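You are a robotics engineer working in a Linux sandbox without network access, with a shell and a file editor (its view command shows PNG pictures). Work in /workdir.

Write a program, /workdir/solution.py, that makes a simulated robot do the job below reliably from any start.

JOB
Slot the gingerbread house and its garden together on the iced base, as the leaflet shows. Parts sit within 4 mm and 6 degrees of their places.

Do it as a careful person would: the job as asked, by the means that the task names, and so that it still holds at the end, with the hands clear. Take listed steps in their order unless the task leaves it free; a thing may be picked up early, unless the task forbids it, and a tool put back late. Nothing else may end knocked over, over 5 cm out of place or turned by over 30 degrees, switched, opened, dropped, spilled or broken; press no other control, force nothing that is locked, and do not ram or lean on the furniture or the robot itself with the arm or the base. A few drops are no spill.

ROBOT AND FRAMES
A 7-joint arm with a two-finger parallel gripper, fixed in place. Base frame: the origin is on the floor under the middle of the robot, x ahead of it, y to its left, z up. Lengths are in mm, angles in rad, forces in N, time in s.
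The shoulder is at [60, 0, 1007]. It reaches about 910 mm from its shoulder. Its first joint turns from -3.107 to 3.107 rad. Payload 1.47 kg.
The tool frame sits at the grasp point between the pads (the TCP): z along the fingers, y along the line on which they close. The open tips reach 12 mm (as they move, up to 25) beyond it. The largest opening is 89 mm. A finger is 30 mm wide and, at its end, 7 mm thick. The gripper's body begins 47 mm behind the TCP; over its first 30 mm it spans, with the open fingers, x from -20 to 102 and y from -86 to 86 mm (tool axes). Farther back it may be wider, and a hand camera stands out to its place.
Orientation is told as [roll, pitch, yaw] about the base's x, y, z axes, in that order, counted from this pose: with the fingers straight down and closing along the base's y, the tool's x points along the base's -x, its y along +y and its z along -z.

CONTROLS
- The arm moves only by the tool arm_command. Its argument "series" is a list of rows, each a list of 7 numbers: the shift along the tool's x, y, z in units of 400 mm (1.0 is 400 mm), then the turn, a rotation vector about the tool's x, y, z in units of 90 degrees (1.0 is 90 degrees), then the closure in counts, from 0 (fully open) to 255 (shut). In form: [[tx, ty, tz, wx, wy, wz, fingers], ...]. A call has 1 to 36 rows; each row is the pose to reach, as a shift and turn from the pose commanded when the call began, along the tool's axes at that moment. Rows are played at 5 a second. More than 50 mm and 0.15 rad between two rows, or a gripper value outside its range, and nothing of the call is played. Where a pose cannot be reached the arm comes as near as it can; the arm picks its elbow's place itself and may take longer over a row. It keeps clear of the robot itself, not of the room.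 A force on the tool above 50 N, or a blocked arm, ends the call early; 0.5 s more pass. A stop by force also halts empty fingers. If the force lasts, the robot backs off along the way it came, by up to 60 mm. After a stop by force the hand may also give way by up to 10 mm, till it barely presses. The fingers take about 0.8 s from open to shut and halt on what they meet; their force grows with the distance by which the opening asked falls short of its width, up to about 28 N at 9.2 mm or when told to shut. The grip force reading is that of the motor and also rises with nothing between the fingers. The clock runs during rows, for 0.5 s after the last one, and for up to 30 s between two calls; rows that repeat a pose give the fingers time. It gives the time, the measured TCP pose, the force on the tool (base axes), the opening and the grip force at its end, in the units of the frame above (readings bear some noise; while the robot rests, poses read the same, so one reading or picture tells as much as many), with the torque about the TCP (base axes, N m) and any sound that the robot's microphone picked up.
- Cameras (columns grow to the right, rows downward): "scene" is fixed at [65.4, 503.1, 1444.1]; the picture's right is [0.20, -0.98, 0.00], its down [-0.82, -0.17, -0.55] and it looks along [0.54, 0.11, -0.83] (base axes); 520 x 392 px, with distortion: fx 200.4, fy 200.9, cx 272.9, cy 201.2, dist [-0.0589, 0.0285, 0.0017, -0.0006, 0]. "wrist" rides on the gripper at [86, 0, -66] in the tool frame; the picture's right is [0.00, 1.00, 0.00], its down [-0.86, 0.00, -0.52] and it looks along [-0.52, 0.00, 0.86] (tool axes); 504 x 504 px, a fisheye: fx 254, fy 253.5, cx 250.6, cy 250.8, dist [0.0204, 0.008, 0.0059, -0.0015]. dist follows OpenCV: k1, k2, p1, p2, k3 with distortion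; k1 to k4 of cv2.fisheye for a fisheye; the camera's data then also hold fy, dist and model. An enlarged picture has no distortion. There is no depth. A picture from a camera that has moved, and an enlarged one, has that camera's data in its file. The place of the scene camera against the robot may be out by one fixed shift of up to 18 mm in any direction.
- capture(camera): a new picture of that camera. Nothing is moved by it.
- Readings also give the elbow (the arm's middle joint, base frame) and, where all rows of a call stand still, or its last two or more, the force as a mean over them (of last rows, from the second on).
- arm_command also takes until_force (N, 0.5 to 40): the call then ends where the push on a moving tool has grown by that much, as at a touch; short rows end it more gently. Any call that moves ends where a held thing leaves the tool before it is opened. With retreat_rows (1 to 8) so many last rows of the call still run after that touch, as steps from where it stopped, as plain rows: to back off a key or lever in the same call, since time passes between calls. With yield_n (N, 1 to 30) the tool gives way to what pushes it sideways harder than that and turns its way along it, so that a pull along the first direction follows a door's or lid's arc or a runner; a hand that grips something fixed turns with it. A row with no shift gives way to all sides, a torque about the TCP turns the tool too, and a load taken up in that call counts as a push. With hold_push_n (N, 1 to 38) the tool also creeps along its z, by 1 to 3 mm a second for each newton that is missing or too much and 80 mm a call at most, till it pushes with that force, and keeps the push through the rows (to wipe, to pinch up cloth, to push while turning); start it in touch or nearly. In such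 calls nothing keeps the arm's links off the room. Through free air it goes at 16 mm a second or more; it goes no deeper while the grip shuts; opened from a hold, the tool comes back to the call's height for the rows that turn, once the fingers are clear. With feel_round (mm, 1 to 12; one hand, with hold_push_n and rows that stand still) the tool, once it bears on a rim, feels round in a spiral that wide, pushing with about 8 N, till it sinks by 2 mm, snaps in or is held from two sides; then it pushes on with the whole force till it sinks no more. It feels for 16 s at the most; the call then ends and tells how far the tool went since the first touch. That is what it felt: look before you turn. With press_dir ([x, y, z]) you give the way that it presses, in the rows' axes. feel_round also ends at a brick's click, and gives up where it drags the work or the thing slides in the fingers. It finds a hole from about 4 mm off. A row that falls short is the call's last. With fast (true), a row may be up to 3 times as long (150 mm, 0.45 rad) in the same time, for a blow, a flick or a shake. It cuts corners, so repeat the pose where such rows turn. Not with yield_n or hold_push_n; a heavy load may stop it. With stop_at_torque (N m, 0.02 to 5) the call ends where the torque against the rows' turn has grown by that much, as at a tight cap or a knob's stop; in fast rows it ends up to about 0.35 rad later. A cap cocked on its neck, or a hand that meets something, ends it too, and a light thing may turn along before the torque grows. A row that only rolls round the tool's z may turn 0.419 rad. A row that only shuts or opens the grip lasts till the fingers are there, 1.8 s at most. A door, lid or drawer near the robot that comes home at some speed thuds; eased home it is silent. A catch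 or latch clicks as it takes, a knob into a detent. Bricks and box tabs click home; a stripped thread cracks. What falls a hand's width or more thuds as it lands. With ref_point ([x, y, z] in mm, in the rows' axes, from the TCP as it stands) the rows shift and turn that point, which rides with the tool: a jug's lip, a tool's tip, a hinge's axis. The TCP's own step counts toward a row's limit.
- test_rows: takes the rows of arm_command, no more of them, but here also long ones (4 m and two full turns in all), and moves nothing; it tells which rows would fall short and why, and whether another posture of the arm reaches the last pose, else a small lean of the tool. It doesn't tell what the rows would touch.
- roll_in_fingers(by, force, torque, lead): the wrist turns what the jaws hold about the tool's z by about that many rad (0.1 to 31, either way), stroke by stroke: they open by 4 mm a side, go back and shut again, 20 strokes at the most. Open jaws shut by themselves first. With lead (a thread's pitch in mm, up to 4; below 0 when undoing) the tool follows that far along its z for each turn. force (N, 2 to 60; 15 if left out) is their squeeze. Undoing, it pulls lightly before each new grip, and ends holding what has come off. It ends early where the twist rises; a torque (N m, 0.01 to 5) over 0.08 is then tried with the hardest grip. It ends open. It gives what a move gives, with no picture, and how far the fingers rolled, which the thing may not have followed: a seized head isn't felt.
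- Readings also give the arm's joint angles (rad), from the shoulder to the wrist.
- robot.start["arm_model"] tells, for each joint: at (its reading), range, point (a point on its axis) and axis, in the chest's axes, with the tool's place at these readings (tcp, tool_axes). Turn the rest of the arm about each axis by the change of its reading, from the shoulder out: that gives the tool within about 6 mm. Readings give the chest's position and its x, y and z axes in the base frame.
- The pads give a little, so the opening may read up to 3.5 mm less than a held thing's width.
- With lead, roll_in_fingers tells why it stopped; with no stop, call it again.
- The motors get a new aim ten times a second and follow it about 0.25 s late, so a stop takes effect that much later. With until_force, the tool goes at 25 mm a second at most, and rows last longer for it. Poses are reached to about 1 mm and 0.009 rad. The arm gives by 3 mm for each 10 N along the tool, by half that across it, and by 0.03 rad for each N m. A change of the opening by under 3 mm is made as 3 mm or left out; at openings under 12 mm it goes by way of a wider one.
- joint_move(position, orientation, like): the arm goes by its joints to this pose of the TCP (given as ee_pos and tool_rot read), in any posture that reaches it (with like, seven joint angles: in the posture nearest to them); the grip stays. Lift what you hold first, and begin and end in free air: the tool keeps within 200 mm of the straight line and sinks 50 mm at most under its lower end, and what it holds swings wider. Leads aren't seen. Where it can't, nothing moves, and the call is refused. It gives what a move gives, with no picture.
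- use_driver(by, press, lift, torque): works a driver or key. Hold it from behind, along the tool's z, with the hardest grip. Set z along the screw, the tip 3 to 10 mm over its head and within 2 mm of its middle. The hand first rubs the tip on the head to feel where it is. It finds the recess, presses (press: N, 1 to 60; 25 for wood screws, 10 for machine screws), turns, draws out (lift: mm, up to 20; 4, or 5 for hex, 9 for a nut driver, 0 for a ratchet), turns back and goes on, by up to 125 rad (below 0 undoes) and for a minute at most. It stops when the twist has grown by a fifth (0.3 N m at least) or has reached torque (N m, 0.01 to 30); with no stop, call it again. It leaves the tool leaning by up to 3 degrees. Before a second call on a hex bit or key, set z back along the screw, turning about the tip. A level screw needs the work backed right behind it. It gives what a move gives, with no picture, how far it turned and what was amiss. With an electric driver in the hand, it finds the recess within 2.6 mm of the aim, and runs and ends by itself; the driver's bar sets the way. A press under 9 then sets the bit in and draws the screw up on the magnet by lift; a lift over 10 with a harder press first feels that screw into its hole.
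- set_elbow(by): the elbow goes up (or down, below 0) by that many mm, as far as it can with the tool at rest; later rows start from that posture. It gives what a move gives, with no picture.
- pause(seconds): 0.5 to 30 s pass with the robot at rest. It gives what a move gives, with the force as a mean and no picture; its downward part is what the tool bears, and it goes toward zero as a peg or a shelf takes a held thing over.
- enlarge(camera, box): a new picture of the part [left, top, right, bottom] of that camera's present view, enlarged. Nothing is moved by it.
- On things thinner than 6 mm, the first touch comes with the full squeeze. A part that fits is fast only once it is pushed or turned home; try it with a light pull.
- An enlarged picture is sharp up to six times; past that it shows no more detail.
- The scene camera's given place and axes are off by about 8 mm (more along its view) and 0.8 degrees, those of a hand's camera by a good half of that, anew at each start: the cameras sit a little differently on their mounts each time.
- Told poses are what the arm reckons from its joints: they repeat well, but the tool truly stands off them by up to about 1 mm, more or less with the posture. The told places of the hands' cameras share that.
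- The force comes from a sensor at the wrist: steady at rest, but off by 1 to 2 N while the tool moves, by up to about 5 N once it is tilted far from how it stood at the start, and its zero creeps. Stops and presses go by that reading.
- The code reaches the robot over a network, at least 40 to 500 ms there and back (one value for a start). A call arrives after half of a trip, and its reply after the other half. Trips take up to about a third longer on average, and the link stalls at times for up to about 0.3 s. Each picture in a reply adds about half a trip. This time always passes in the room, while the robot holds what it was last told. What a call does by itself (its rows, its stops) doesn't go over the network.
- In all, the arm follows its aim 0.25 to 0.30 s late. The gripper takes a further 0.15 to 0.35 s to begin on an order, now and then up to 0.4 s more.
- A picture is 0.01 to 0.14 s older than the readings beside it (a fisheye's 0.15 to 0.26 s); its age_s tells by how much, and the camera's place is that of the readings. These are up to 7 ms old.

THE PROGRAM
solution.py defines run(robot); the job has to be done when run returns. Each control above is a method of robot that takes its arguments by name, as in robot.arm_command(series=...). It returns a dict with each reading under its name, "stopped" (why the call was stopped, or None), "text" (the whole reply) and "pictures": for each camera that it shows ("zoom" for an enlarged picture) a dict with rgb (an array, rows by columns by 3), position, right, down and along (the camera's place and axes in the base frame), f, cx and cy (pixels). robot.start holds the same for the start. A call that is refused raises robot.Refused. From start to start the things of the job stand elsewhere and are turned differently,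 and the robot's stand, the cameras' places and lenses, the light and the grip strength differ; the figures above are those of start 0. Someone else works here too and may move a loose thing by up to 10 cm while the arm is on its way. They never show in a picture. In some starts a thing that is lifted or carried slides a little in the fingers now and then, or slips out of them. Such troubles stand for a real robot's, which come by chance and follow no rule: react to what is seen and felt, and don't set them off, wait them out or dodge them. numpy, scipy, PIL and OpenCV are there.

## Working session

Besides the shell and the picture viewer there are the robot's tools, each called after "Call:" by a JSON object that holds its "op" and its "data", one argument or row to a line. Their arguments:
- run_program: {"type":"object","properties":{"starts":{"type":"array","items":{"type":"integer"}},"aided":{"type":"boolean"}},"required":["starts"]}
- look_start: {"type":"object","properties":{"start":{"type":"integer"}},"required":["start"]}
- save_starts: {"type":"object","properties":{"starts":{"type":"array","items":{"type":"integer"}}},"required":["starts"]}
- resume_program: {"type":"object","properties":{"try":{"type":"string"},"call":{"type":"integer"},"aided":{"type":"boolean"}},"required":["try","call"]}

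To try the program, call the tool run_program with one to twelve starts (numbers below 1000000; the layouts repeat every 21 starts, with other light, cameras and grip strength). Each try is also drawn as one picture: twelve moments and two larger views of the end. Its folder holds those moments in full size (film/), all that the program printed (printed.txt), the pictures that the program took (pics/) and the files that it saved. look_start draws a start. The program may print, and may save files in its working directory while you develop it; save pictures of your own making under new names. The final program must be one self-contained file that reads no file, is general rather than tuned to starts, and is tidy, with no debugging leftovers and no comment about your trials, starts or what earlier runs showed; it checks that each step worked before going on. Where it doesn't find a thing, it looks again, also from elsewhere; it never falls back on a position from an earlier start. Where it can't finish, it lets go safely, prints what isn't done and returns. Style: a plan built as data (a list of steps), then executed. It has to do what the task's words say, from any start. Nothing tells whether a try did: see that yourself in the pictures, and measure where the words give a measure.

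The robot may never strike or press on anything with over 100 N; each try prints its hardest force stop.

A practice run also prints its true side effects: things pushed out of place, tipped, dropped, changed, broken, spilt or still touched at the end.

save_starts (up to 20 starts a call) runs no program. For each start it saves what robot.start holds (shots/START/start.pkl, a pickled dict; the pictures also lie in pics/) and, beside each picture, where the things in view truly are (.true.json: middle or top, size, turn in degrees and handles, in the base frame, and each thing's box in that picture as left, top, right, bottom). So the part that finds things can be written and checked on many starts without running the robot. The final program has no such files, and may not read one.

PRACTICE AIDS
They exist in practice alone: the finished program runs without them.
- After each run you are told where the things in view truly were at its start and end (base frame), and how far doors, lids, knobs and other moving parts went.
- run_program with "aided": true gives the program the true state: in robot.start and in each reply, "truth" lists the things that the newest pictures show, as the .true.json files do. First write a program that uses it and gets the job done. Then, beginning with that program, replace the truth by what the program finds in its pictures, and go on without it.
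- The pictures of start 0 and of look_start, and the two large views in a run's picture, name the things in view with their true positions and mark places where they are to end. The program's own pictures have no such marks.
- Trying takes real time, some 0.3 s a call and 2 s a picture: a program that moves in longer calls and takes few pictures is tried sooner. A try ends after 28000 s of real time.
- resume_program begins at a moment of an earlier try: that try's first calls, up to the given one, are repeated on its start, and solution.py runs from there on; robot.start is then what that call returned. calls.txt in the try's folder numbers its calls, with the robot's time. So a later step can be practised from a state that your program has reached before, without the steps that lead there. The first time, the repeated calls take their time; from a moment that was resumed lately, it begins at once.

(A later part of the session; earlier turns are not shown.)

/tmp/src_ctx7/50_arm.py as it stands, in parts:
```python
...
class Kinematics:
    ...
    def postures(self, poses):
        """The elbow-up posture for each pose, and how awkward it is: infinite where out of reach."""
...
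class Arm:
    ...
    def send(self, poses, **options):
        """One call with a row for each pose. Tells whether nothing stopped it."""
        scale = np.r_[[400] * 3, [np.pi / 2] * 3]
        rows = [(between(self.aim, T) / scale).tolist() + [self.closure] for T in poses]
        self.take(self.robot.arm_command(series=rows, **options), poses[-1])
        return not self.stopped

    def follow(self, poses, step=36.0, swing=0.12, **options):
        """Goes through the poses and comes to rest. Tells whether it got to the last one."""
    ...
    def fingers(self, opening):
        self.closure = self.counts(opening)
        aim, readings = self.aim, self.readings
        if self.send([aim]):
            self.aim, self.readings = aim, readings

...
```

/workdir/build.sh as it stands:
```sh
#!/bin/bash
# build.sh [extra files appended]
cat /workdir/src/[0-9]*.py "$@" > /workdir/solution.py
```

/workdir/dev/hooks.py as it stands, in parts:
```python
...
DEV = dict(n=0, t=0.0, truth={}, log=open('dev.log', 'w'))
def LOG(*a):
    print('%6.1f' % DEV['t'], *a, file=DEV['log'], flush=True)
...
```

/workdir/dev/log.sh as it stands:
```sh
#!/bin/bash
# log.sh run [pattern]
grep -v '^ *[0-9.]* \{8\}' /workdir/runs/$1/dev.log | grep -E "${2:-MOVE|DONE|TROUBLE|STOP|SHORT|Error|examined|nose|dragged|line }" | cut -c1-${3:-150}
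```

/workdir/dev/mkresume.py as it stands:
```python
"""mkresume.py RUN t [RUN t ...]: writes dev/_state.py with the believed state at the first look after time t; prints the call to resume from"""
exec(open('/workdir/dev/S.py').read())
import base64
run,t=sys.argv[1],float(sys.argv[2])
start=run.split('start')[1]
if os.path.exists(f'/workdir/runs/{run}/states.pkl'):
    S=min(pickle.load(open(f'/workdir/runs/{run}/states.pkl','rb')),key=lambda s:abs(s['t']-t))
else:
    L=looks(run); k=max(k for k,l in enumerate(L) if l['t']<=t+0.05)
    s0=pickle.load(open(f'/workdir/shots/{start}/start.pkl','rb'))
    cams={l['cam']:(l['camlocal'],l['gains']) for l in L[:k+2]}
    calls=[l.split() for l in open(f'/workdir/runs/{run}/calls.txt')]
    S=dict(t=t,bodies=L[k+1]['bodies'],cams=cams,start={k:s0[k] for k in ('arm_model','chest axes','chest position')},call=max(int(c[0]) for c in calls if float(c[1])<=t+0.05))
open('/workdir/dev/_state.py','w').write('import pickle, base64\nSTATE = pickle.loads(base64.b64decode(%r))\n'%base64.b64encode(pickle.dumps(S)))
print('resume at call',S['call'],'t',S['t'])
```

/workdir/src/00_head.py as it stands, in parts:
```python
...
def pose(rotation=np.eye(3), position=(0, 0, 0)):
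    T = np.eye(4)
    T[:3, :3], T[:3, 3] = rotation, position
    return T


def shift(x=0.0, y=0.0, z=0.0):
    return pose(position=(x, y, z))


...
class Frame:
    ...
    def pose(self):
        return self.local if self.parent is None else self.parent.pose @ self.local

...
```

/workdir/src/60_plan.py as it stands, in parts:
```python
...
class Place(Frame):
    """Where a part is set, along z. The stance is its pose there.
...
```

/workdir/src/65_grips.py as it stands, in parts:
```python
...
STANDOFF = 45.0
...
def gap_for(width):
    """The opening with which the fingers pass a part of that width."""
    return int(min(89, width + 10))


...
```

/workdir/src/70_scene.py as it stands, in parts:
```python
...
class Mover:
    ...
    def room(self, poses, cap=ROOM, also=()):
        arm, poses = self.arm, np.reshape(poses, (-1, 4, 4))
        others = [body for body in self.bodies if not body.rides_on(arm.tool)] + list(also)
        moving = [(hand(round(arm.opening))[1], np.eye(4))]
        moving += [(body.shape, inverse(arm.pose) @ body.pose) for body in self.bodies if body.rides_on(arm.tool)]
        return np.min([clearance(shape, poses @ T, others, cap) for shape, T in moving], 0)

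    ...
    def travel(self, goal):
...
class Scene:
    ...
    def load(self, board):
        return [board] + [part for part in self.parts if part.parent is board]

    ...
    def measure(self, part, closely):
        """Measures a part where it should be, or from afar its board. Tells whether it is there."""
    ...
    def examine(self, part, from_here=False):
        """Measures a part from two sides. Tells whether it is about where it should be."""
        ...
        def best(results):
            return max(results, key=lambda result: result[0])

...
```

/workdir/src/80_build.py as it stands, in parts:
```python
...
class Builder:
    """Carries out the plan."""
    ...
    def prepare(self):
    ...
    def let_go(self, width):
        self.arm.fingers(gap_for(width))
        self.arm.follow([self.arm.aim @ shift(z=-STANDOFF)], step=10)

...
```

```bash
cd /workdir; ls runs | tail -8; awk '$1>=1340' runs/026_start8/dev.log | cut -c1-220 | head -70
```

```text
021_start0
022_start4
023_start4
024_start0
025_start0
025_start8
026_start4
026_start8
1343.9   guarded True [-1.47  0.43 -2.43 -0.2  -0.1   0.37] [0.2, -0.4, -0.1]
1343.9   PROBE [-0.7  0. ] at [-1.47  0.43 -2.43 -0.2  -0.1   0.37] F [ 0.08 -0.06 -0.1 ] end -1.4
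1347.1   route [ 0.  0. 35.] [0. 0. 0.] 0.2s
1350.6   fit192 1.0s base 594/0.88 right_roof_panel 58/0.54 right_dark_tree_half 69/0.37 right_light_tree_half 240/0.88
1350.6         right light tree half [-0.55  1.07 -0.65  0.32  0.46 -0.56] 
1350.6         base [ 0.13  0.1  -0.52  0.   -0.02 -0.11] 
1350.6         Frame [-0.01 -0.09  0.22  0.04 -0.01  0.09] 
1350.6   examined True [-0.5  1.1 -0.7  0.3  0.5 -0.6] TRUE [-0.4 -0.1  1.1] yaw 0.6 tilt 0
1350.6 DONE right light tree half [-0.55  1.07 -0.65  0.32  0.46 -0.56]
1350.6 MOVE left candy cane
1350.6   grip (array([12.,  0., 72.]), array([-1. ,  0. ,  0.2]), 'lean 12 10 cost 3.8', 'w', np.float64(8.0), 'to', array([-34., -58.,  -9.])) 3.2s
1356.4   route [0. 0. 0.] [0. 0. 0.] 0.2s
1359.6   fit193 0.4s tray 215/0.85 left_candy_cane 107/0.36 right_candy_cane 112/0.32
1359.6         tray [1.3  1.03 0.   0.   0.   0.04] 
1359.6   measured True TRUE [-1.8  0.   1.9] yaw -0.1 tilt 2
1361.5   fit194 0.3s tray 0/0.00 left_candy_cane 130/0.39 right_candy_cane 177/0.52
1361.5         left candy cane [-0.09  0.01 -0.   -0.04 -0.29 -0.62] 
1361.5         tray [ 0.45 -0.17 -0.   -0.   -0.    0.04] 
1361.5   measured False TRUE [-1.8  0.   1.9] yaw -0.1 tilt 2
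1361.5 TROUBLE the left candy cane isn't where it was
1361.5   route [0. 0. 0.] [0. 0. 0.] 0.1s
1364.3   fit195 0.4s tray 227/0.78 left_candy_cane 59/0.17 right_candy_cane 56/0.17
1364.3         tray [-0.86 -1.35  0.32  0.01  0.16 -0.1 ] 
1364.3   route [0. 0. 0.] [0. 0. 0.] 0.1s
1369.2   fit196 0.4s tray 267/0.90 left_candy_cane 82/0.23 right_candy_cane 88/0.25
1369.2         tray [-0.14  0.32 -0.27 -0.05 -0.15 -0.06] 
1369.2   route [0. 0. 0.] [0. 0. 0.] 0.1s
1375.6   jump True [ 1.07 -0.6   0.02  2.33  0.02  0.99 -0.01]
1378.8   jump True [-0.29 -0.6  -0.    2.33 -0.01  0.98  0.01]
1378.8   vote 3 44 0.34 [582. 244.] 30
1378.8   route [ 0. -0.  0.] [0. 0. 0.] 0.1s
1383.2   fit197 0.3s tray 2/0.01 left_candy_cane 3/0.06
1383.2         tray [-7.6  -7.06  0.14 -0.    0.   -0.61] 
1383.2   route [0. 0. 0.] [0. 0. 0.] 0.1s
1388.1   fit198 0.4s tray 1/0.01 left_candy_cane 8/0.07
1388.1         tray [-1.5  -0.04  0.06 -0.   -0.01  0.1 ] 
1388.1   route [0. 0. 0.] [-0.  0.  0.] 0.1s
1399.4   jump True [ 0.72 -0.61  0.02  2.33  0.02  0.98 -0.01]
1401.1   jump True [ 0.05 -0.61  0.    2.33 -0.    0.98  0.  ]
1404.1   jump True [-0.99 -0.6  -0.    2.33  0.    0.98 -0.  ]
1404.1   vote 4 44 0.32 [598. 240.] 27
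1404.1   route [0. 0. 0.] [0. 0. 0.] 0.1s
1411.5   fit199 0.5s tray 4/0.01 left_candy_cane 9/0.06
1411.5         tray [-13.35  -1.25   1.4   -0.03  -0.02   3.52] 
1413.2   elbow [-0.21  0.49  0.75  1.43 -0.34  1.35  1.48] [-0.12  0.46  0.62  1.43 -0.27  1.34  1.43] 1.7s
1413.2   route [0. 0. 0.] [0. 0. 0.] 0.2s
1417.4   fit200 0.5s tray 4/0.04 left_candy_cane 6/0.03
1417.4         tray [ 1.57  1.41 -1.46  0.03  0.02  0.12] 
1417.4   route [0. 0. 0.] [0. 0. 0.] 0.1s
1430.5   jump True [ 1.41 -0.61  0.03  2.33  0.02  0.98 -0.02]
1433.8   jump True [-0.66 -0.61  0.01  2.33  0.01  0.98 -0.01]
1436.6   jump True [-1.65 -0.61 -0.03  2.33 -0.03  0.98  0.03]
1436.6   vote 4 44 0.39 [618. 208.] 18
1436.6   route [0. 0. 0.] [0. 0. 0.] 0.1s
1447.4   fit201 0.4s tray 1/0.01 left_candy_cane 21/0.09 right_candy_cane 73/0.28
1447.4         tray [-20.76   5.1   -0.12   0.02  -0.     9.47] 
1449.2   elbow [-0.32  0.62  0.92  1.32 -0.49  1.42  2.15] [-0.12  0.52  0.58  1.33 -0.29  1.37  2.04] 1.8s
1449.2   route [0. 0. 0.] [0. 0. 0.] 0.2s
1458.2   fit202 0.5s tray 1/0.01 right_candy_cane 2/0.01
1458.2         tray [ 8.32  9.55  0.04 -0.02  0.    1.49] 
1458.2 TROUBLE the tray isn't to be seen
1458.2   grip (array([23.,  0., 78.]), array([-1. ,  0. , -0.2]), 'lean 8 10 cost 9.6', 'w', np.float64(8.0), 'to', array([-34., -58.,  -9.])) 0.5s
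1461.6   elbow [-0.4   0.56  1.08  1.74 -1.    1.23 -1.68] [ 0.07  0.35  0.44  1.77 -0.68  1.03 -1.85] 1.5s
1461.6   route [0. 0. 0.] [0. 0. 0.] 0.2s
1473.2   fit203 0.4s tray 1/0.01 left_candy_cane 70/0.21 right_candy_cane 73/0.22
1473.2         tray [-12.71   0.97   0.08   0.     0.     6.56] 
1473.2   measured False 
1473.2 TROUBLE the left candy cane isn't where it was
1473.2   route [0. 0. 0.] [0. 0. 0.] 0.1s
1475.9   fit204 0.4s tray 3/0.02 left_candy_cane 40/0.17 right_candy_cane 51/0.18
```

```bash
cd /workdir; dev/log.sh 026_start8 "MOVE|DONE|TROUBLE|examined" 170 | head -80
```

```text
  95.2   examined True [ 390.3 -203.9  -12.2   -0.     0.1 -150.9] 
  95.2 MOVE left side wall
 151.7   examined True [-0.6  0.1 -0.  -0.2  0.1 -0.3] TRUE [-0.5 -0.1  0.5] yaw -0.2 tilt 0
 151.7 DONE left side wall [-0.61  0.14 -0.02 -0.24  0.09 -0.27]
 151.7 MOVE right side wall
 199.1   examined True [ 0.6 -0.6 -0.2 -0.2 -0.2  0. ] TRUE [-0.4  0.1  0.7] yaw -0.5 tilt 0
 199.1 DONE right side wall [ 0.56 -0.61 -0.22 -0.22 -0.19  0.01]
 199.1 MOVE door
 259.9   examined True [ 0.6  0.2 -0.2  0.3 -1.7  0.6] TRUE [-0.9  0.3  1.2] yaw 0.0 tilt 0
 259.9 DONE door [ 0.61  0.24 -0.19  0.28 -1.69  0.56]
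 259.9 MOVE back gable
 318.5   examined True [-0.3  0.9 -0.4  0.5 -0.2 -0.1] TRUE [ 0.2 -0.3  0.7] yaw -0.4 tilt 0
 318.5 DONE back gable [-0.27  0.89 -0.41  0.49 -0.22 -0.11]
 318.5 MOVE front gable
 371.5   examined True [ 0.6  1.7 -0.1  0.6 -0.3 -0.5] TRUE [-0.5 -0.5  0.4] yaw 0.0 tilt 0
 371.5 DONE front gable [ 0.63  1.68 -0.11  0.57 -0.33 -0.54]
 371.5 MOVE snowman
 421.8   examined True [-0.3 -0.   1.4  0.5  0.2 -1.9] 
 421.8 DONE snowman [-0.27 -0.02  1.37  0.5   0.25 -1.89]
 421.8 MOVE left roof panel
 443.8 TROUBLE the arm didn't get through
 484.0   examined True [ 105.5   67.2 -179.6    2.    40.     5.6] TRUE [-0.1 -1.2  0.5] yaw -0.1 tilt 1
 529.1   examined True [-0.2  0.2 -0.5  0.2  0.   0.2] TRUE [0.4 0.4 0.9] yaw 0.2 tilt 40
 529.1 DONE left roof panel [-0.16  0.24 -0.49  0.21  0.02  0.24]
 529.1 MOVE right roof panel
 545.0 TROUBLE the right roof panel didn't come up
 700.2   examined True [ 2.8  0.2  4.6  3.7  8.4 -7.9] TRUE [ 1.2 -1.3  1.3] yaw -1.1 tilt 48
 710.1   examined True [ 4.2 -1.   4.7  4.6 11.2 -4.8] TRUE [-0.1 -0.5  1.8] yaw -5.6 tilt 48
 909.3   examined True [-0.5 -1.4 -1.6  0.5  0.2  0.2] TRUE [-1.   1.1  0.9] yaw 0.2 tilt 40
 909.3 DONE right roof panel [-0.51 -1.4  -1.58  0.49  0.18  0.22]
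 909.3 MOVE chimney
 946.4   examined True [-0.5  1.4 -0.9 -0.2  0.  -0.1] 
 946.4 DONE chimney [-0.51  1.4  -0.86 -0.18  0.04 -0.14]
 946.4 MOVE left dark tree half
 989.1   examined True [ 0.6 -0.1 -0.6  0.  -1.4  0.4] TRUE [-1.  -0.2  1.1] yaw -0.8 tilt 0
 989.1 DONE left dark tree half [ 0.6  -0.08 -0.57  0.04 -1.44  0.4 ]
 989.1 MOVE right dark tree half
1039.8   examined True [ 0.3  1.2 -0.1  0.9 -1.   1.2] TRUE [-0.6 -0.6  0.6] yaw -1.6 tilt 0
1039.8 DONE right dark tree half [ 0.31  1.17 -0.1   0.93 -1.02  1.16]
1039.8 MOVE left light tree half
1195.7   examined True [ 0.   0.  -0.3  0.1  0.4 -0. ] TRUE [0.  0.1 0.8] yaw 0.0 tilt 0
1195.7 DONE left light tree half [ 0.    0.   -0.28  0.1   0.39 -0.02]
1195.7 MOVE right light tree half
1350.6   examined True [-0.5  1.1 -0.7  0.3  0.5 -0.6] TRUE [-0.4 -0.1  1.1] yaw 0.6 tilt 0
1350.6 DONE right light tree half [-0.55  1.07 -0.65  0.32  0.46 -0.56]
1350.6 MOVE left candy cane
1361.5 TROUBLE the left candy cane isn't where it was
1458.2 TROUBLE the tray isn't to be seen
1473.2 TROUBLE the left candy cane isn't where it was
1570.7 TROUBLE the tray isn't to be seen
1570.7 TROUBLE no grip suits the left candy cane
1676.2 TROUBLE the tray isn't to be seen
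1691.3 TROUBLE the left candy cane isn't where it was
1792.0 TROUBLE the tray isn't to be seen
1807.9 TROUBLE the left candy cane isn't where it was
1907.5 TROUBLE the tray isn't to be seen
1922.9 TROUBLE the left candy cane isn't where it was
2026.1 TROUBLE the tray isn't to be seen
2041.0 TROUBLE the left candy cane isn't where it was
2140.8 TROUBLE the tray isn't to be seen
2155.3 TROUBLE the left candy cane isn't where it was
2254.5 TROUBLE the tray isn't to be seen
2270.1 TROUBLE the left candy cane isn't where it was
2367.8 TROUBLE the tray isn't to be seen
2377.0 TROUBLE the left candy cane isn't where it was
2473.3 TROUBLE the tray isn't to be seen
2473.3 TROUBLE the left candy cane can't be put in its place
```

```bash
cd /workdir; python3 -c "
import cv2,numpy as np
ims=[cv2.imread(f'runs/026_start8/fit{n}.jpg') for n in (193,194,195,196)]
cv2.imwrite('v/a.png',np.vstack([np.hstack(ims[:2]),np.hstack(ims[2:])]))"; awk '$1>=1039 && $1<=1200' runs/026_start8/dev.log | grep -v '^ *[0-9.]* \{8\}' | cut -c1-200 | head -90
```

```text
1039.8   fit141 1.5s base 893/0.92 right_side_wall 4/0.67 door 0/0.00 back_gable 8/0.36 front_gable 7/0.88 right_roof_panel 57/0.40 left_dark_tree_half 40/0.40 right_dark_tree_half 258/0.77
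1039.8   examined True [ 0.3  1.2 -0.1  0.9 -1.   1.2] TRUE [-0.6 -0.6  0.6] yaw -1.6 tilt 0
1039.8 DONE right dark tree half [ 0.31  1.17 -0.1   0.93 -1.02  1.16]
1039.8 MOVE left light tree half
1039.8   grip (array([-25.,   0.,  42.]), array([1., 0., 0.]), 'lean 0 0 cost 4.7', 'w', np.float64(6.0), 'to', array([-102.,  -35.,   -9.])) 3.5s
1045.7   route [ 0.  0. 35.] [ 0.  0. 35.] 0.2s
1050.7   fit142 0.3s rack 154/0.83 left_light_tree_half 124/0.97 right_light_tree_half 136/0.96 left_fence 96/0.90 right_fence 68/0.99
1050.7   measured True TRUE [-0.5 -0.5  0.5] yaw -0.0 tilt 0
1052.6   fit143 0.2s rack 30/0.44 left_light_tree_half 126/0.98 right_light_tree_half 90/0.96 left_fence 75/0.87 right_fence 25/0.82
1052.6   measured True TRUE [ 0.7 -0.7  0.5] yaw 0.5 tilt 0
1056.2   guarded True None [0.4, -0.4, 0.2]
1057.6   closed 5.2 F 26.3 joints [ 0.94  0.65  0.09  1.66 -0.08  0.84  2.07]
1059.8   route [ 0.  0. 70.] [ 0. -0. 35.] 0.3s
1064.5   fit144 1.0s base 718/0.77 left_light_tree_half 238/0.86 left_side_wall 0/0.00 door 0/0.00 front_gable 10/0.67 snowman 139/0.80 left_dark_tree_half 107/0.56
1064.5   fit145 0.4s base 387/0.86 left_light_tree_half 136/0.95 left_side_wall 0/0.00 door 0/0.00 front_gable 0/0.00 snowman 0/0.00 left_dark_tree_half 59/0.58
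1064.5   held [-0.47  0.85 82.72  0.1   0.   -0.58] IH [-0.8 -0.3 -0.  -0.   0.  -0. ] w 4.9 TRUE [ 0.1 -0.   0.3] yaw 0.1 tilt 0
1068.0   settle [ 0.72  0.28 70.47 -0.24 -0.11  0.57]
1069.6   settle [-0.02 -0.16 70.67  0.27  0.12  0.05]
1077.0   guarded True [ 0.24  0.23 14.05 -0.19 -0.05  0.05] [0.4, -0.5, -0.1]
1077.0   fit146 0.4s base 215/0.97 left_light_tree_half 119/0.89 left_side_wall 0/0.00 door 0/0.00 front_gable 5/0.51 snowman 0/0.00 left_dark_tree_half 52/0.43
1077.0   held [-0.89  0.2  14.15 -0.18 -0.21  0.1 ] IH [ 0.3 -0.2  0.  -0.   0.   0. ] w 4.9 TRUE [ 1.7 -0.3  0.7] yaw 0.4 tilt 0
1083.6   PROBE [0. 0.] at [-0.11 -0.68  7.92 -0.01  0.08  0.1 ] F [-1.16 -0.37  2.8 ] end 0.6
1085.4   fit147 0.4s base 198/0.97 left_light_tree_half 122/0.91 left_side_wall 0/0.00 door 0/0.00 front_gable 7/0.66 snowman 0/0.00 left_dark_tree_half 56/0.45
1085.4   held [-0.92  0.18 12.41 -0.02  0.26  0.18] IH [ 1.2 -0.2  0.   0.   0.  -0. ] w 4.9 TRUE [2.6 0.2 0.5] yaw 0.4 tilt 0
1087.5   settle [-0.19  0.54 13.63  0.09 -0.02  0.  ]
1092.3   PROBE [-0.3  0.2] at [-0.35  0.6   8.08  0.09  0.09  0.  ] F [-1.24 -0.31  1.4 ] end 1.2
1093.9   fit148 0.9s base 458/0.85 left_light_tree_half 178/0.84 left_side_wall 0/0.00 door 0/0.00 front_gable 4/0.48 snowman 138/0.79 left_dark_tree_half 67/0.36
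1093.9   fit149 0.3s base 199/0.99 left_light_tree_half 116/0.86 left_side_wall 0/0.00 door 0/0.00 front_gable 6/0.55 snowman 0/0.00 left_dark_tree_half 54/0.47
1093.9   held [-0.95  0.22 13.18  0.06  0.05 -0.02] IH [ 1.6 -0.2  0.   0.   0.   0. ] w 4.9 TRUE [2.7 0.5 0.7] yaw -0.4 tilt 1
1101.4   PROBE [-1.3 -0.1] at [-1.07 -0.38  7.83  0.06 -0.07 -0.02] F [-1.44  0.09  3.6 ] end 0.5
1103.2   fit150 0.4s base 197/0.99 left_light_tree_half 118/0.86 left_side_wall 0/0.00 door 0/0.00 front_gable 5/0.56 snowman 0/0.00 left_dark_tree_half 59/0.44
1103.2   held [-1.91 -0.18 12.79  0.03  0.12 -0.08] IH [ 1.9 -0.1  0.   0.   0.  -0. ] w 4.9 TRUE [ 3.  -0.1  1. ] yaw -0.3 tilt 1
1111.0   PROBE [-2.   0.3] at [-1.56  0.39  6.85  0.03 -0.28 -0.08] F [-0.94  0.09  2.5 ] end 0.4
1112.8   fit151 1.0s base 484/0.86 left_light_tree_half 170/0.79 left_side_wall 0/0.00 door 0/0.00 front_gable 6/0.61 snowman 141/0.80 left_dark_tree_half 81/0.40
1112.8   fit152 0.3s base 208/1.00 left_light_tree_half 120/0.87 left_side_wall 0/0.00 door 0/0.00 front_gable 5/0.57 snowman 0/0.00 left_dark_tree_half 50/0.41
1112.8   held [-3.8   0.21 12.95  0.06 -0.25 -0.05] IH [ 3.4 -0.2  0.  -0.   0.  -0. ] w 4.9 TRUE [ 4.3 -0.1  0.9] yaw -0.4 tilt 2
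1115.7   PROBE [-2.5 -0.3] at [-2.2  -0.01 11.55  0.06 -0.25 -0.05] F [-1.4   0.31  1.5 ] end 0.6
1117.3   fit153 0.4s base 205/0.99 left_light_tree_half 122/0.87 left_side_wall 0/0.00 door 0/0.00 front_gable 4/0.50 snowman 0/0.00 left_dark_tree_half 66/0.51
1117.3   held [-2.45 -0.41 13.12  0.07 -0.36 -0.04] IH [ 3.4 -0.1 -2.6 -0.   0.  -0. ] w 4.9 TRUE [3.7 0.1 3.5] yaw -0.3 tilt 2
1119.4   settle [-0.74  0.33 14.63 -0.05  0.16  0.08]
1120.6   PROBE [0. 0.] at [-0.22  0.27 14.23  0.07  0.16  0.08] F [-2.    0.52  3.5 ] end -0.3
1122.2   SHORT [-0.19  0.25  3.84  0.07 -0.22 -0.08] [ 0.46  0.16  0.13  2.35 -0.03  0.64 -0.04] turn about the tool's z of: [3.142, -3.142] chest position: [-0.1, 0.0, 1006.9] chest axes: [[1.0, 0.0,
1122.2   fit154 0.9s base 414/0.76 left_light_tree_half 158/0.75 left_side_wall 0/0.00 door 0/0.00 front_gable 9/0.65 snowman 141/0.81 left_dark_tree_half 29/0.16
1122.2   fit155 0.3s base 191/0.93 left_light_tree_half 117/0.87 left_side_wall 0/0.00 door 0/0.00 front_gable 3/0.35 snowman 0/0.00 left_dark_tree_half 35/0.32
1122.2   held [ 1.53 -0.34 18.49  0.09 -1.17  0.24] IH [ 0.7 -0.2  0.6  0.   1.5 -0. ] w 4.9 TRUE [1.5 0.3 0.4] yaw -0.5 tilt 2
1125.0   STOP stopped in row 3: the force on the tool changed by as much as was aske [-0.4, -1.1, 1.1] w 4.9
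1125.0   guarded False [ 1.46 -0.7  19.22 -0.25 -0.77  0.07] [-0.4, -1.1, 1.1]
1125.0   PROBE [0. 0.] at [ 1.46 -0.7  19.22 -0.25 -0.77  0.07] F [ 1.92 -0.45  0.  ] end -0.2
1126.6   fit156 0.4s base 211/0.97 left_light_tree_half 107/0.88 left_side_wall 0/0.00 door 0/0.00 front_gable 6/0.68 snowman 0/0.00 left_dark_tree_half 40/0.39
1126.6   held [ 0.86  0.94 22.81 -0.13  0.25  0.06] IH [ 0.6 -0.2  0.6  0.   1.5 -0. ] w 4.9 TRUE [ 1.9  0.4 -0.2] yaw -0.3 tilt 0
1128.8   STOP stopped in row 6: the force on the tool changed by as much as was aske [0.3, -0.4, -0.1] w 4.9
1128.8   guarded False [ 1.44  1.31 17.36 -0.13  0.36  0.06] [0.3, -0.4, -0.1]
1128.8   PROBE [2.  1.2] at [ 1.44  1.31 17.36 -0.13  0.36  0.06] F [-0.02  0.14 -0.  ] end -0.5
1130.4   fit157 0.9s base 462/0.85 left_light_tree_half 171/0.87 left_side_wall 0/0.00 door 0/0.00 front_gable 8/0.62 snowman 139/0.80 left_dark_tree_half 44/0.28
1130.4   fit158 0.3s base 209/0.97 left_light_tree_half 112/0.92 left_side_wall 0/0.00 door 0/0.00 front_gable 6/0.67 snowman 0/0.00 left_dark_tree_half 36/0.40
1130.4   held [ 2.08  1.4  22.01  0.1  -0.21  0.07] IH [ 0.5 -0.1  0.6  0.1  1.5  0. ] w 4.9 TRUE [ 1.6  0.8 -0.1] yaw -0.3 tilt 1
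1133.1   STOP stopped in row 3: the force on the tool changed by as much as was aske [0.1, -0.7, 0.1] w 4.9
1133.1   guarded False [ 3.99 -0.06 21.01  0.1  -0.21  0.07] [0.1, -0.7, 0.1]
1133.1   PROBE [4.1 0.1] at [ 3.99 -0.06 21.01  0.1  -0.21  0.07] F [-0.22  0.04  0.3 ] end -0.5
1134.7   fit159 0.4s base 195/0.98 left_light_tree_half 128/0.89 left_side_wall 0/0.00 door 0/0.00 front_gable 3/0.43 snowman 0/0.00 left_dark_tree_half 17/0.18
1134.7   held [ 3.89  0.03 25.27 -0.09  0.31 -0.46] IH [ 0.6 -0.2  0.6 -0.   1.5 -0. ] w 4.9 TRUE [1.8 0.4 0.4] yaw 0.2 tilt 0
1137.4   STOP stopped in row 8: the force on the tool changed by as much as was aske [0.2, -0.4, 0.1] w 4.9
1137.4   guarded False [ 2.4  -2.78 18.44  0.14 -0.09 -0.01] [0.2, -0.4, 0.1]
1137.4   PROBE [ 1.8 -2.7] at [ 2.4  -2.78 18.44  0.14 -0.09 -0.01] F [0.12 0.16 0.3 ] end -2.5
1139.0   fit160 0.9s base 483/0.85 left_light_tree_half 177/0.82 left_side_wall 0/0.00 door 0/0.00 front_gable 14/0.88 snowman 140/0.80 left_dark_tree_half 37/0.19
1139.0   fit161 0.3s base 194/0.98 left_light_tree_half 129/0.90 left_side_wall 0/0.00 door 0/0.00 front_gable 6/0.86 snowman 0/0.00 left_dark_tree_half 36/0.33
1139.0   held [ 1.1  -2.32 22.89 -0.15  0.36  0.07] IH [ 0.7 -0.2  0.6 -0.   1.5 -0. ] w 4.9 TRUE [ 1.5  0.4 -0.2] yaw -0.3 tilt 0
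1142.3   STOP stopped in row 6: the force on the tool changed by as much as was aske [-0.3, -0.8, -0.1] w 4.9
1142.3   guarded False [ 3.79  1.93 21.37  0.08 -0.1   0.01] [-0.3, -0.8, -0.1]
1142.3   PROBE [4.  2.1] at [ 3.79  1.93 21.37  0.08 -0.1   0.01] F [-0.66  0.12  0.2 ] end -0.6
1143.9   fit162 0.4s base 212/0.97 left_light_tree_half 112/0.92 left_side_wall 0/0.00 door 0/0.00 front_gable 8/0.89 snowman 0/0.00 left_dark_tree_half 5/0.04
1143.9   held [ 4.82  2.08 25.6   0.08 -0.14  0.05] IH [ 0.6 -0.2  0.6  0.   1.5  0. ] w 4.9 TRUE [1.4 0.7 0.1] yaw -0.3 tilt 1
1147.2   guarded True [-0.7  -0.27 14.31 -0.15  0.32  0.12] [0.2, -0.5, 0.1]
1147.2   fit163 0.4s base 190/0.99 left_light_tree_half 115/0.88 left_side_wall 0/0.00 door 0/0.00 front_gable 7/0.64 snowman 0/0.00 left_dark_tree_half 23/0.21
1147.2   held [-0.43 -0.1  13.86 -0.1   0.35  0.05] IH [ 0.6 -0.2  0.6  0.   1.5  0. ] w 4.9 TRUE [ 1.8 -0.2  0.6] yaw -0.3 tilt 0
1149.3   settle [-0.66 -0.4  13.66 -0.1   0.12 -0.17]
1154.1   PROBE [-0.5 -0.5] at [-0.49 -0.6   7.81 -0.1   0.   -0.17] F [-0.52  0.14  1.7 ] end 0.5
1155.7   fit164 0.8s base 454/0.85 left_light_tree_half 178/0.85 left_side_wall 0/0.00 door 0/0.00 front_gable 7/0.71 snowman 138/0.79 left_dark_tree_half 91/0.43
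1155.7   fit165 0.3s base 192/0.97 left_light_tree_half 122/0.90 left_side_wall 0/0.00 door 0/0.00 front_gable 7/0.70 snowman 0/0.00 left_dark_tree_half 62/0.46
1155.7   held [-0.89 -0.68 14.17 -0.05  0.07 -0.09] IH [ 0.9 -0.2  0.6 -0.   1.5 -0. ] w 4.9 TRUE [ 1.9 -0.2  0.4] yaw -0.1 tilt 1
1158.3   PROBE [ 4.4 -2.2] at [ 2.16 -1.45 12.3   0.07  0.47  0.02] F [-5.23  1.22  5.1 ] end -0.2
1159.9   SHORT [-1.71  0.01  3.75  0.12 -0.07 -0.19] [ 0.45  0.19  0.13  2.33 -0.04  0.66 -0.04] turn about the tool's z of: [3.142, -3.142] chest position: [-0.1, 0.0, 1006.9] chest axes: [[1.0, 0.0,
1159.9   fit166 0.3s base 168/0.92 left_light_tree_half 119/0.89 left_side_wall 0/0.00 door 0/0.00 front_gable 5/0.50 snowman 0/0.00 left_dark_tree_half 43/0.32
1159.9   held [ 0.94 -2.22  9.82  0.1   0.09  0.38] IH [ 0.4 -0.2 -2.7 -0.   1.5 -0. ] w 4.9 TRUE [1.2 0.4 3.1] yaw -0.4 tilt 0
1162.0   SHORT [ 1.34  1.26 -2.69 -0.35  0.31  0.24] [ 0.46  0.17  0.13  2.33 -0.04  0.67 -0.01] ut the tool's z of: [3.142, -3.142] chest position: [-0.1, -0.1, 1006.9] chest axes: [[1.0, 0.0, 0.0001
1162.0   settle [ 1.65 -1.63 16.29 -0.36 -0.31 -0.24]
1163.6   settle [ 1.21  0.5  13.11  0.22  0.09  0.27]
1165.2   settle [ 1.59  0.54 14.34  0.05 -0.43  0.33]
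1166.4   PROBE [0. 0.] at [ 1.42  0.15 12.21  0.04 -0.37 -0.19] F [-0.54 -0.22  2.2 ] end -0.1
1168.0   fit167 1.0s base 456/0.85 left_light_tree_half 185/0.87 left_side_wall 0/0.00 door 0/0.00 front_gable 12/0.86 snowman 140/0.80 left_dark_tree_half 64/0.34
```

View /workdir/v/a.png

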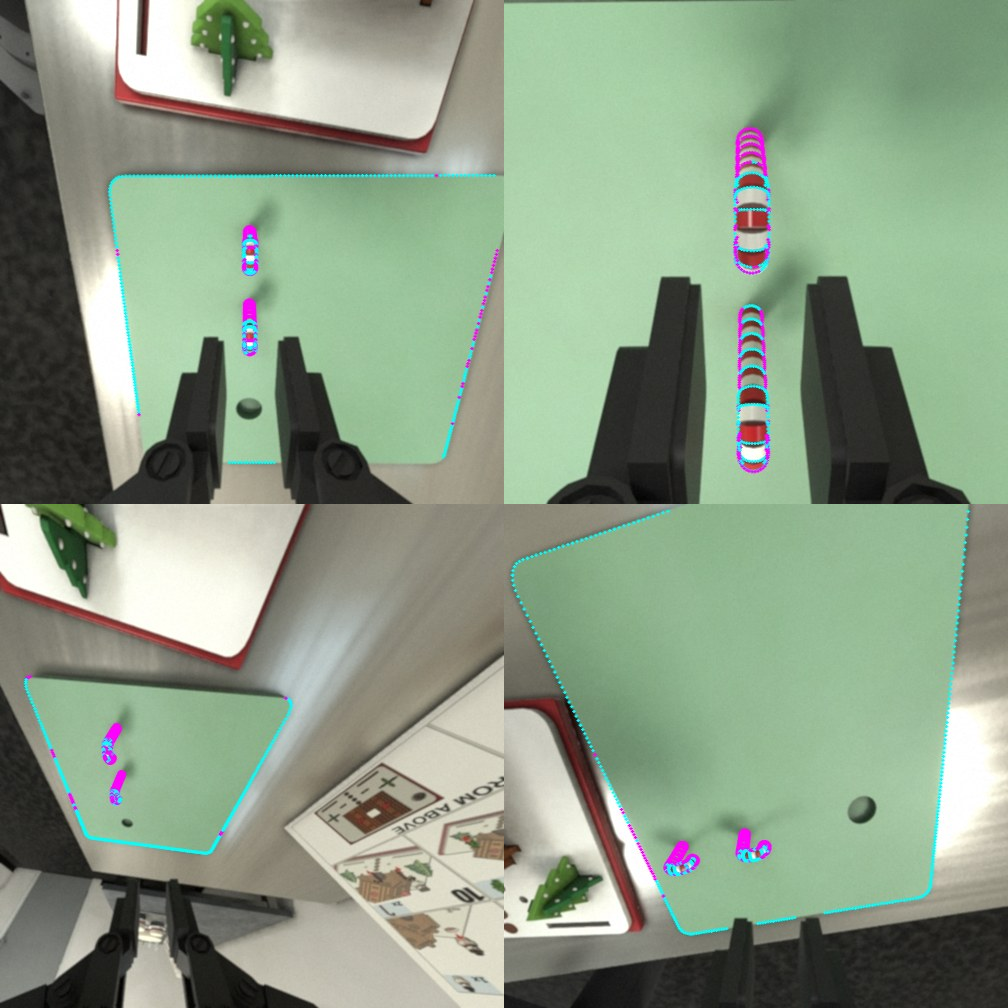

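```bash
cd /workdir; ls runs/026_start8 | grep -v '^fit' ; cat runs/026_start8/printed.txt | head -20; ls runs/026_start8/film; python3 - <<'E'
import json
t=json.load(open('/workdir/shots/8/pics/000_scene.true.json'))['things']
for x in t: print({k:v for k,v in x.items() if k!='box'})
E
grep closed runs/026_start8/dev.log runs/026_start4/dev.log | cut -c1-70
```

```text
calls.txt
dev.log
film
film.png
looks.pkl
pics
printed.txt
solution.py
states.pkl
Stopped: the left candy cane can't be put in its place.
Not in place: door, left dark tree half, left candy cane, right candy cane, left fence, right fence.
00_0s.png
01_63s.png
02_137s.png
03_242s.png
04_379s.png
05_588s.png
06_856s.png
07_1056s.png
08_1302s.png
09_1694s.png
10_2094s.png
11_2480s.png
{'name': 'iced house base', 'centre': [530.0, 199.0, 750.0], 'size': [280.0, 230.0, 21.0], 'yaw': -53.0, 'tilt': 0, 'foot_top_z': [740.0, 761.0]}
{'name': 'gingerbread side wall', 'centre': [385.0, 606.0, 780.0], 'size': [112.0, 6.0, 62.0], 'yaw': -57.0, 'tilt': 0, 'foot_top_z': [749.0, 811.0]}
{'name': 'gingerbread gable', 'centre': [435.0, 639.0, 803.0], 'size': [120.0, 6.0, 108.0], 'yaw': -57.0, 'tilt': 0, 'foot_top_z': [749.0, 857.0]}
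{'name': 'dark tree half', 'centre': [316.0, 602.0, 782.0], 'size': [54.0, 6.0, 66.0], 'yaw': -57.0, 'tilt': 0, 'foot_top_z': [749.0, 815.0]}
{'name': 'light tree half', 'centre': [389.0, 489.0, 787.0], 'size': [54.0, 6.0, 76.0], 'yaw': -57.0, 'tilt': 0, 'foot_top_z': [749.0, 825.0]}
{'name': 'gingerbread fence', 'centre': [284.0, 540.0, 767.0], 'size': [70.0, 6.0, 36.0], 'yaw': -57.0, 'tilt': 0, 'foot_top_z': [749.0, 785.0]}
{'name': 'gingerbread roof panel', 'centre': [752.0, 79.0, 772.0], 'size': [90.0, 124.0, 24.0], 'yaw': -45.0, 'tilt': 0, 'foot_top_z': [760.0, 784.0]}
{'name': 'candy cane', 'centre': [657.0, 15.0, 782.0], 'size': [28.0, 8.0, 66.0], 'yaw': -45.0, 'tilt': 2, 'foot_top_z': [748.0, 816.0]}
{'name': 'gingerbread side wall', 'centre': [457.0, 495.0, 780.0], 'size': [112.0, 6.0, 62.0], 'yaw': -57.0, 'tilt': 0, 'foot_top_z': [749.0, 811.0]}
{'name': 'gingerbread gable', 'centre': [507.0, 528.0, 803.0], 'size': [120.0, 6.0, 108.0], 'yaw': -57.0, 'tilt': 0, 'foot_top_z': [749.0, 857.0]}
{'name': 'dark tree half', 'centre': [352.0, 546.0, 782.0], 'size': [54.0, 6.0, 66.0], 'yaw': -57.0, 'tilt': 0, 'foot_top_z': [749.0, 815.0]}
{'name': 'light tree half', 'centre': [425.0, 434.0, 787.0], 'size': [54.0, 6.0, 76.0], 'yaw': -57.0, 'tilt': 0, 'foot_top_z': [749.0, 825.0]}
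{'name': 'gingerbread fence', 'centre': [356.0, 430.0, 767.0], 'size': [70.0, 6.0, 36.0], 'yaw': -57.0, 'tilt': 0, 'foot_top_z': [749.0, 785.0]}
{'name': 'gingerbread roof panel', 'centre': [843.0, -11.0, 772.0], 'size': [90.0, 124.0, 24.0], 'yaw': -45.0, 'tilt': 0, 'foot_top_z': [760.0, 784.0]}
{'name': 'candy cane', 'centre': [699.0, -28.0, 782.0], 'size': [28.0, 8.0, 66.0], 'yaw': -45.0, 'tilt': 2, 'foot_top_z': [748.0, 816.0]}
{'name': 'chocolate door', 'centre': [274.0, 455.0, 773.0], 'size': [30.0, 6.0, 49.0], 'yaw': -57.0, 'tilt': 0, 'foot_top_z': [749.0, 798.0]}
runs/026_start8/dev.log: 123.4   closed 5.2 F 26.4 joints [ 0.82  0.92
runs/026_start8/dev.log: 168.2   closed 5.2 F 26.3 joints [0.91 0.8  0
runs/026_start8/dev.log: 211.6   closed 6.1 F 26.7 joints [ 0.61  0.43
runs/026_start8/dev.log: 275.2   closed 5.5 F 27.1 joints [ 0.84  0.9 
runs/026_start8/dev.log: 335.0   closed 5.5 F 27.0 joints [0.82 1.02 0
runs/026_start8/dev.log: 389.2   closed 21.2 F 22.7 joints [-0.06  0.4
runs/026_start8/dev.log: 439.2   closed 17.7 F 2.5 joints [-0.    1.01
runs/026_start8/dev.log: 496.0   closed 17.7 F 3.1 joints [ 0.11  0.86
runs/026_start8/dev.log: 544.2   closed 16.8 F 9.1 joints [-0.01  1.05
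runs/026_start8/dev.log: 726.7   closed 17.7 F 3.6 joints [-0.05  0.83
runs/026_start8/dev.log: 924.8   closed 30.4 F 4.7 joints [ 0.01  0.71
runs/026_start8/dev.log: 962.0   closed 5.2 F 26.6 joints [ 0.84  0.73
runs/026_start8/dev.log:1004.6   closed 4.9 F 27.2 joints [ 0.93  0.86
runs/026_start8/dev.log:1057.6   closed 5.2 F 26.3 joints [ 0.94  0.65
runs/026_start8/dev.log:1209.5   closed 5.2 F 26.6 joints [ 0.78  0.57
runs/026_start4/dev.log: 122.4   closed 5.3 F 25.8 joints [ 0.36  0.56
runs/026_start4/dev.log: 145.9   closed 5.3 F 27.0 joints [0.11 0.6  0
runs/026_start4/dev.log: 189.9   closed 5.6 F 27.0 joints [0.36 0.83 0
runs/026_start4/dev.log: 242.4   closed 5.9 F 26.8 joints [ 0.13  0.6 
runs/026_start4/dev.log: 289.8   closed 5.3 F 26.0 joints [ 0.42  0.87
runs/026_start4/dev.log: 354.0   closed 5.3 F 26.9 joints [ 0.6   1.  
runs/026_start4/dev.log: 414.6   closed 22.7 F 27.3 joints [-0.46  0.8
runs/026_start4/dev.log: 471.8   closed 21.6 F 21.3 joints [-0.03  0.5
runs/026_start4/dev.log: 511.9   closed 17.6 F 4.6 joints [-0.43  0.5 
runs/026_start4/dev.log: 566.3   closed 17.6 F 3.4 joints [-0.56  0.65
runs/026_start4/dev.log: 628.8   closed 30.5 F 3.9 joints [-0.62  0.16
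runs/026_start4/dev.log: 670.8   closed 5.3 F 27.1 joints [ 0.39  0.83
runs/026_start4/dev.log:1259.5   closed 5.3 F 26.8 joints [ 0.83  0.89
runs/026_start4/dev.log:1320.8   closed 5.3 F 27.0 joints [0.61 0.87 0
runs/026_start4/dev.log:1366.8   closed 5.3 F 26.6 joints [ 0.41  0.71
runs/026_start4/dev.log:1423.2   closed 5.6 F 26.4 joints [ 0.32  0.58
```

```bash
cd /workdir; awk '$1>=528 && $1<=600' runs/026_start8/dev.log | grep -v '^ *[0-9.]* \{8\}' | cut -c1-200 | head -40; grep -n "" runs/026_start8/calls.txt | sed -n '1,3p'; awk '$2>=535 && $2<=547' runs/026_start8/calls.txt | cut -c1-250
```

```text
 529.1   fit081 1.2s base 1012/0.88 left_side_wall 10/0.91 right_side_wall 89/0.73 back_gable 59/0.83 front_gable 98/0.91 snowman 235/0.87 left_roof_panel 382/0.76
 529.1   examined True [-0.2  0.2 -0.5  0.2  0.   0.2] TRUE [0.4 0.4 0.9] yaw 0.2 tilt 40
 529.1 DONE left roof panel [-0.16  0.24 -0.49  0.21  0.02  0.24]
 529.1 MOVE right roof panel
 529.1   grip (array([-3., -1., 38.]), array([-0.8, -0.2, -0.5]), 'lean 30 13 cost 11.9', 'w', np.float64(18.0), 'to', array([36., 40., 70.])) 0.1s
 531.4   route [0. 0. 0.] [ 0. -0.  0.] 0.2s
 536.4   fit082 0.3s tray 138/0.94 right_roof_panel 278/0.70
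 536.4   measured True TRUE [-0.6  0.3  0.5] yaw 0.1 tilt 0
 538.4   fit083 0.2s tray 110/0.94 right_roof_panel 298/0.78
 538.4   measured True TRUE [-1.   0.5  0.5] yaw -0.1 tilt 0
 541.9   guarded True None [0.6, -0.6, -0.3]
 544.2   closed 16.8 F 9.1 joints [-0.01  1.05  0.07  1.09 -0.57  0.62 -2.2 ]
 545.0   STOP stopped in row 2: the held thing left the tool; the commanded pose is  [0.7, -0.5, -0.7] w 15.9
 545.0 TROUBLE the right roof panel didn't come up
 545.0   route [ 0.  0. 70.] [-0.  0.  0.] 0.3s
 549.7   fit084 0.8s base 637/0.98 right_side_wall 34/0.94 front_gable 23/0.75 snowman 134/0.79 left_roof_panel 212/0.77
 549.7   route [0. 0. 0.] [0. 0. 0.] 0.2s
 552.7   fit085 1.3s base 817/0.69 right_roof_panel 220/0.48 right_side_wall 98/0.97 door 16/0.78 back_gable 60/0.85 front_gable 59/0.69 left_roof_panel 435/0.85
 552.7   fit086 0.6s base 217/0.88 right_roof_panel 96/0.36 right_side_wall 0/0.00 door 17/0.78 back_gable 25/0.96 front_gable 20/0.80 left_roof_panel 202/0.78
 552.7   held [-0.53  0.62 28.76 -0.9   1.84 -2.38] IH [-0.1 -0.  -0.  -1.7  1.9 -1.4] w 15.9 TRUE [-0.6 -0.5 -0.2] yaw 2.9 tilt 40
 557.6   guarded True [ 0.08  0.08 16.19 -0.05  0.19  0.03] [0.2, 0.4, -0.2]
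 557.6   fit087 0.5s base 150/0.72 right_roof_panel 90/0.35 right_side_wall 0/0.00 door 12/0.73 back_gable 15/0.94 front_gable 12/0.72 left_roof_panel 197/0.75
 557.6   held [-0.04 -0.04 16.06 -0.12  0.34 -0.06] IH [-0.1  0.1 -0.  -1.7  2.  -1.4] w 15.9 TRUE [-0.9  0.   0.3] yaw 2.8 tilt 39
 559.9   settle [ 0.1   0.62 15.16  0.04 -0.13  0.13]
 565.9   PROBE [0. 0.] at [-0.24  0.57  9.26  0.04 -0.13  0.13] F [-0.22  0.01  2.04] end 0.0
 567.7   fit088 0.6s base 149/0.73 right_roof_panel 90/0.36 right_side_wall 0/0.00 door 12/0.71 back_gable 15/0.94 front_gable 14/0.84 left_roof_panel 198/0.77
 567.7   held [ 0.44  0.07 14.98 -0.78  0.81  0.11] IH [-0.   0.1 -0.  -2.2  3.1 -1.1] w 15.9 TRUE [-1.2 -0.2 -0.9] yaw 2.6 tilt 39
 570.1   settle [-0.3  -0.62 15.29  0.3   0.    0.05]
 571.7   settle [-0.19 -0.35 15.75 -0.02 -0.04  0.17]
 576.5   PROBE [-0.1 -0.6] at [-0.11 -1.47 10.   -0.09 -0.18  0.13] F [-0.07 -0.01  1.64] end -0.0
 578.1   fit089 1.3s base 735/0.67 right_roof_panel 205/0.45 right_side_wall 94/0.91 door 11/0.69 back_gable 35/0.90 front_gable 32/0.62 left_roof_panel 433/0.86
 578.1   fit090 0.6s base 169/0.75 right_roof_panel 165/0.65 right_side_wall 0/0.00 door 11/0.69 back_gable 15/0.94 front_gable 14/0.68 left_roof_panel 196/0.78
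 578.1   held [ 7.43  2.12 11.6   0.35 -0.97  3.55] IH [ 3.1  0.3 -7.7  0.1  2.3  1.6] w 15.9 TRUE [-8.4 -1.8  3.7] yaw -2.0 tilt 39
 582.1   settle [ 0.41 -0.54 15.29  0.13  0.   -0.06]
 591.0   STOP stopped in row 6: the force on the tool changed by as much as was aske [0.5, -0.4, 0.7] w 15.9
 591.0   guarded False [ 0.01  0.26  5.95  0.13  0.   -0.06] [0.5, -0.4, 0.7]
 591.0   PROBE [ 0.3 -0.3] at [ 0.01  0.26  5.95  0.13  0.   -0.06] F [-0.06 -0.27  1.12] end -0.0
 593.0   fit091 0.6s base 116/0.64 right_roof_panel 165/0.65 right_side_wall 0/0.00 door 10/0.71 back_gable 14/0.90 front_gable 11/0.63 left_roof_panel 220/0.82
 593.0   held [ 0.93 -1.43 14.6  -0.34 -0.64  0.1 ] IH [ 3.3  0.2 -7.7  0.2  1.9  1.5] w 15.9 TRUE [-7.6 -2.3  3.5] yaw -1.6 tilt 39
 595.4   settle [-0.19 -0.69 15.76 -0.04 -0.03  0.  ]
1:1 1.7 s arm_command
2:2 5.8 s joint_move
3:3 5.8 s capture
279 536.4 s arm_command
280 536.5 s enlarge
281 538.4 s arm_command
282 538.5 s enlarge
283 541.9 s arm_command
284 544.2 s arm_command
285 545.0 s arm_command
```

```bash
cd /workdir; cat > dev/x15.py <<'E'

def _build(self):
    self.prepare(); arm=self.arm; P={p.name:p for p in self.scene.parts}
    def raw(c):
        arm.closure=c; aim=arm.aim; arm.send([aim]); a=(arm.opening, DEV['reply']['grip_force']); arm.send([aim]*3); arm.aim=aim
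        return a+(arm.opening, DEV['reply']['grip_force'])
    for c in (190,208,220,230,240,244,248,251,255):
        raw(150); LOG('AIR',c,raw(c))
    for name,counts in (('left fence',(232,235,238,240,242,244,246,238,248,238,250,238,251,238,253,255,238,240,242)),('right roof panel',(203,205,207,209,211,205,213,215,205,220,205,230,205,255,205,210,215))):
        part=P[name]; tr=self.planner.best(part,[Place(part.pose,part.parent,0)])
        arm.fingers(gap_for(tr.width)); op=arm.closure
        for back, closely in ((2.5 * STANDOFF, False), (STANDOFF, True)):
            T = part.pose @ tr.grip @ shift(z=-back)
            if self.kinematics.postures(T)[1][0] == np.inf or self.mover.room(T)[0] < 3: T = part.pose @ tr.grip @ shift(z=-STANDOFF)
            self.mover.travel(T); self.scene.measure(part, closely)
        T=part.pose@tr.grip
        arm.follow([T @ shift(z=4 - STANDOFF), T], step=4.5, until_force=4.5)
        for c in counts:
            LOG('GRIP',name,c,raw(c)); raw(op)
        self.let_go(tr.width); self.scene.examine(part)
Builder.build=_build
E
python3 dev/mkresume.py 026_start8 95.2 && ./build.sh dev/_state.py dev/hooks.py dev/x15.py
```

```text
resume at call 38 t 95.2
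```

Call:
{"op": "resume_program", "data": {
  "try": "026_start8",
  "call": 38,
  "aided": true
}}

```text
start 8: the program ran to its end; ended at 385 s after 212 calls; force stops 0; side effects: gh roof1 broken; picture: runs/027_start8/film.png
truly, at the start (base frame, mm): iced house base middle [530.0, 199.0, 750.0], turned -53.0 degrees; gingerbread side wall middle [385.0, 606.0, 780.0], turned -57.0 degrees; gingerbread gable middle [435.0, 639.0, 803.0], turned -57.0 degrees; dark tree half middle [316.0, 602.0, 782.0], turned -57.0 degrees; light tree half middle [389.0, 489.0, 787.0], turned -57.0 degrees; gingerbread fence middle [284.0, 540.0, 767.0], turned -57.0 degrees; gingerbread roof panel middle [752.0, 79.0, 772.0], turned -45.0 degrees; candy cane middle [657.0, 15.0, 782.0], turned -45.0 degrees; gingerbread side wall middle [457.0, 495.0, 780.0], turned -57.0 degrees; gingerbread gable middle [507.0, 528.0, 803.0], turned -57.0 degrees; dark tree half middle [352.0, 546.0, 782.0], turned -57.0 degrees; light tree half middle [425.0, 434.0, 787.0], turned -57.0 degrees; gingerbread fence middle [356.0, 430.0, 767.0], turned -57.0 degrees; gingerbread roof panel middle [843.0, -11.0, 772.0], turned -45.0 degrees; candy cane middle [699.0, -28.0, 782.0], turned -45.0 degrees; chocolate door middle [274.0, 455.0, 773.0], turned -57.0 degrees
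truly, at the end (base frame, mm): iced house base middle [530.0, 199.0, 750.0], turned -53.0 degrees; gingerbread side wall middle [385.0, 606.0, 780.0], turned -57.0 degrees; gingerbread gable middle [435.0, 639.0, 803.0], turned -57.0 degrees; dark tree half middle [316.0, 602.0, 782.0], turned -57.0 degrees; light tree half middle [389.0, 490.0, 787.0], turned -57.0 degrees; gingerbread fence middle [285.0, 541.0, 767.0], turned -57.0 degrees; gingerbread roof panel middle [752.0, 79.0, 772.0], turned -45.0 degrees; candy cane middle [657.0, 15.0, 782.0], turned -45.0 degrees; gingerbread side wall middle [457.0, 495.0, 780.0], turned -57.0 degrees; gingerbread gable middle [507.0, 528.0, 803.0], turned -57.0 degrees; dark tree half middle [352.0, 547.0, 782.0], turned -57.0 degrees; light tree half middle [425.0, 434.0, 787.0], turned -57.0 degrees; gingerbread fence middle [358.0, 430.0, 767.0], turned -57.0 degrees; gingerbread roof panel middle [843.0, -12.0, 772.0], turned -45.0 degrees; candy cane middle [699.0, -28.0, 782.0], turned -45.0 degrees; chocolate door middle [274.0, 455.0, 773.0], turned -57.0 degrees
Not in place: left side wall, right side wall, door, back gable, front gable, snowman, left roof panel, right roof panel, chimney, left dark tree half, right dark tree half, left light tree half, right light tree half, left candy cane, right candy cane, left fence, right fence.
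```

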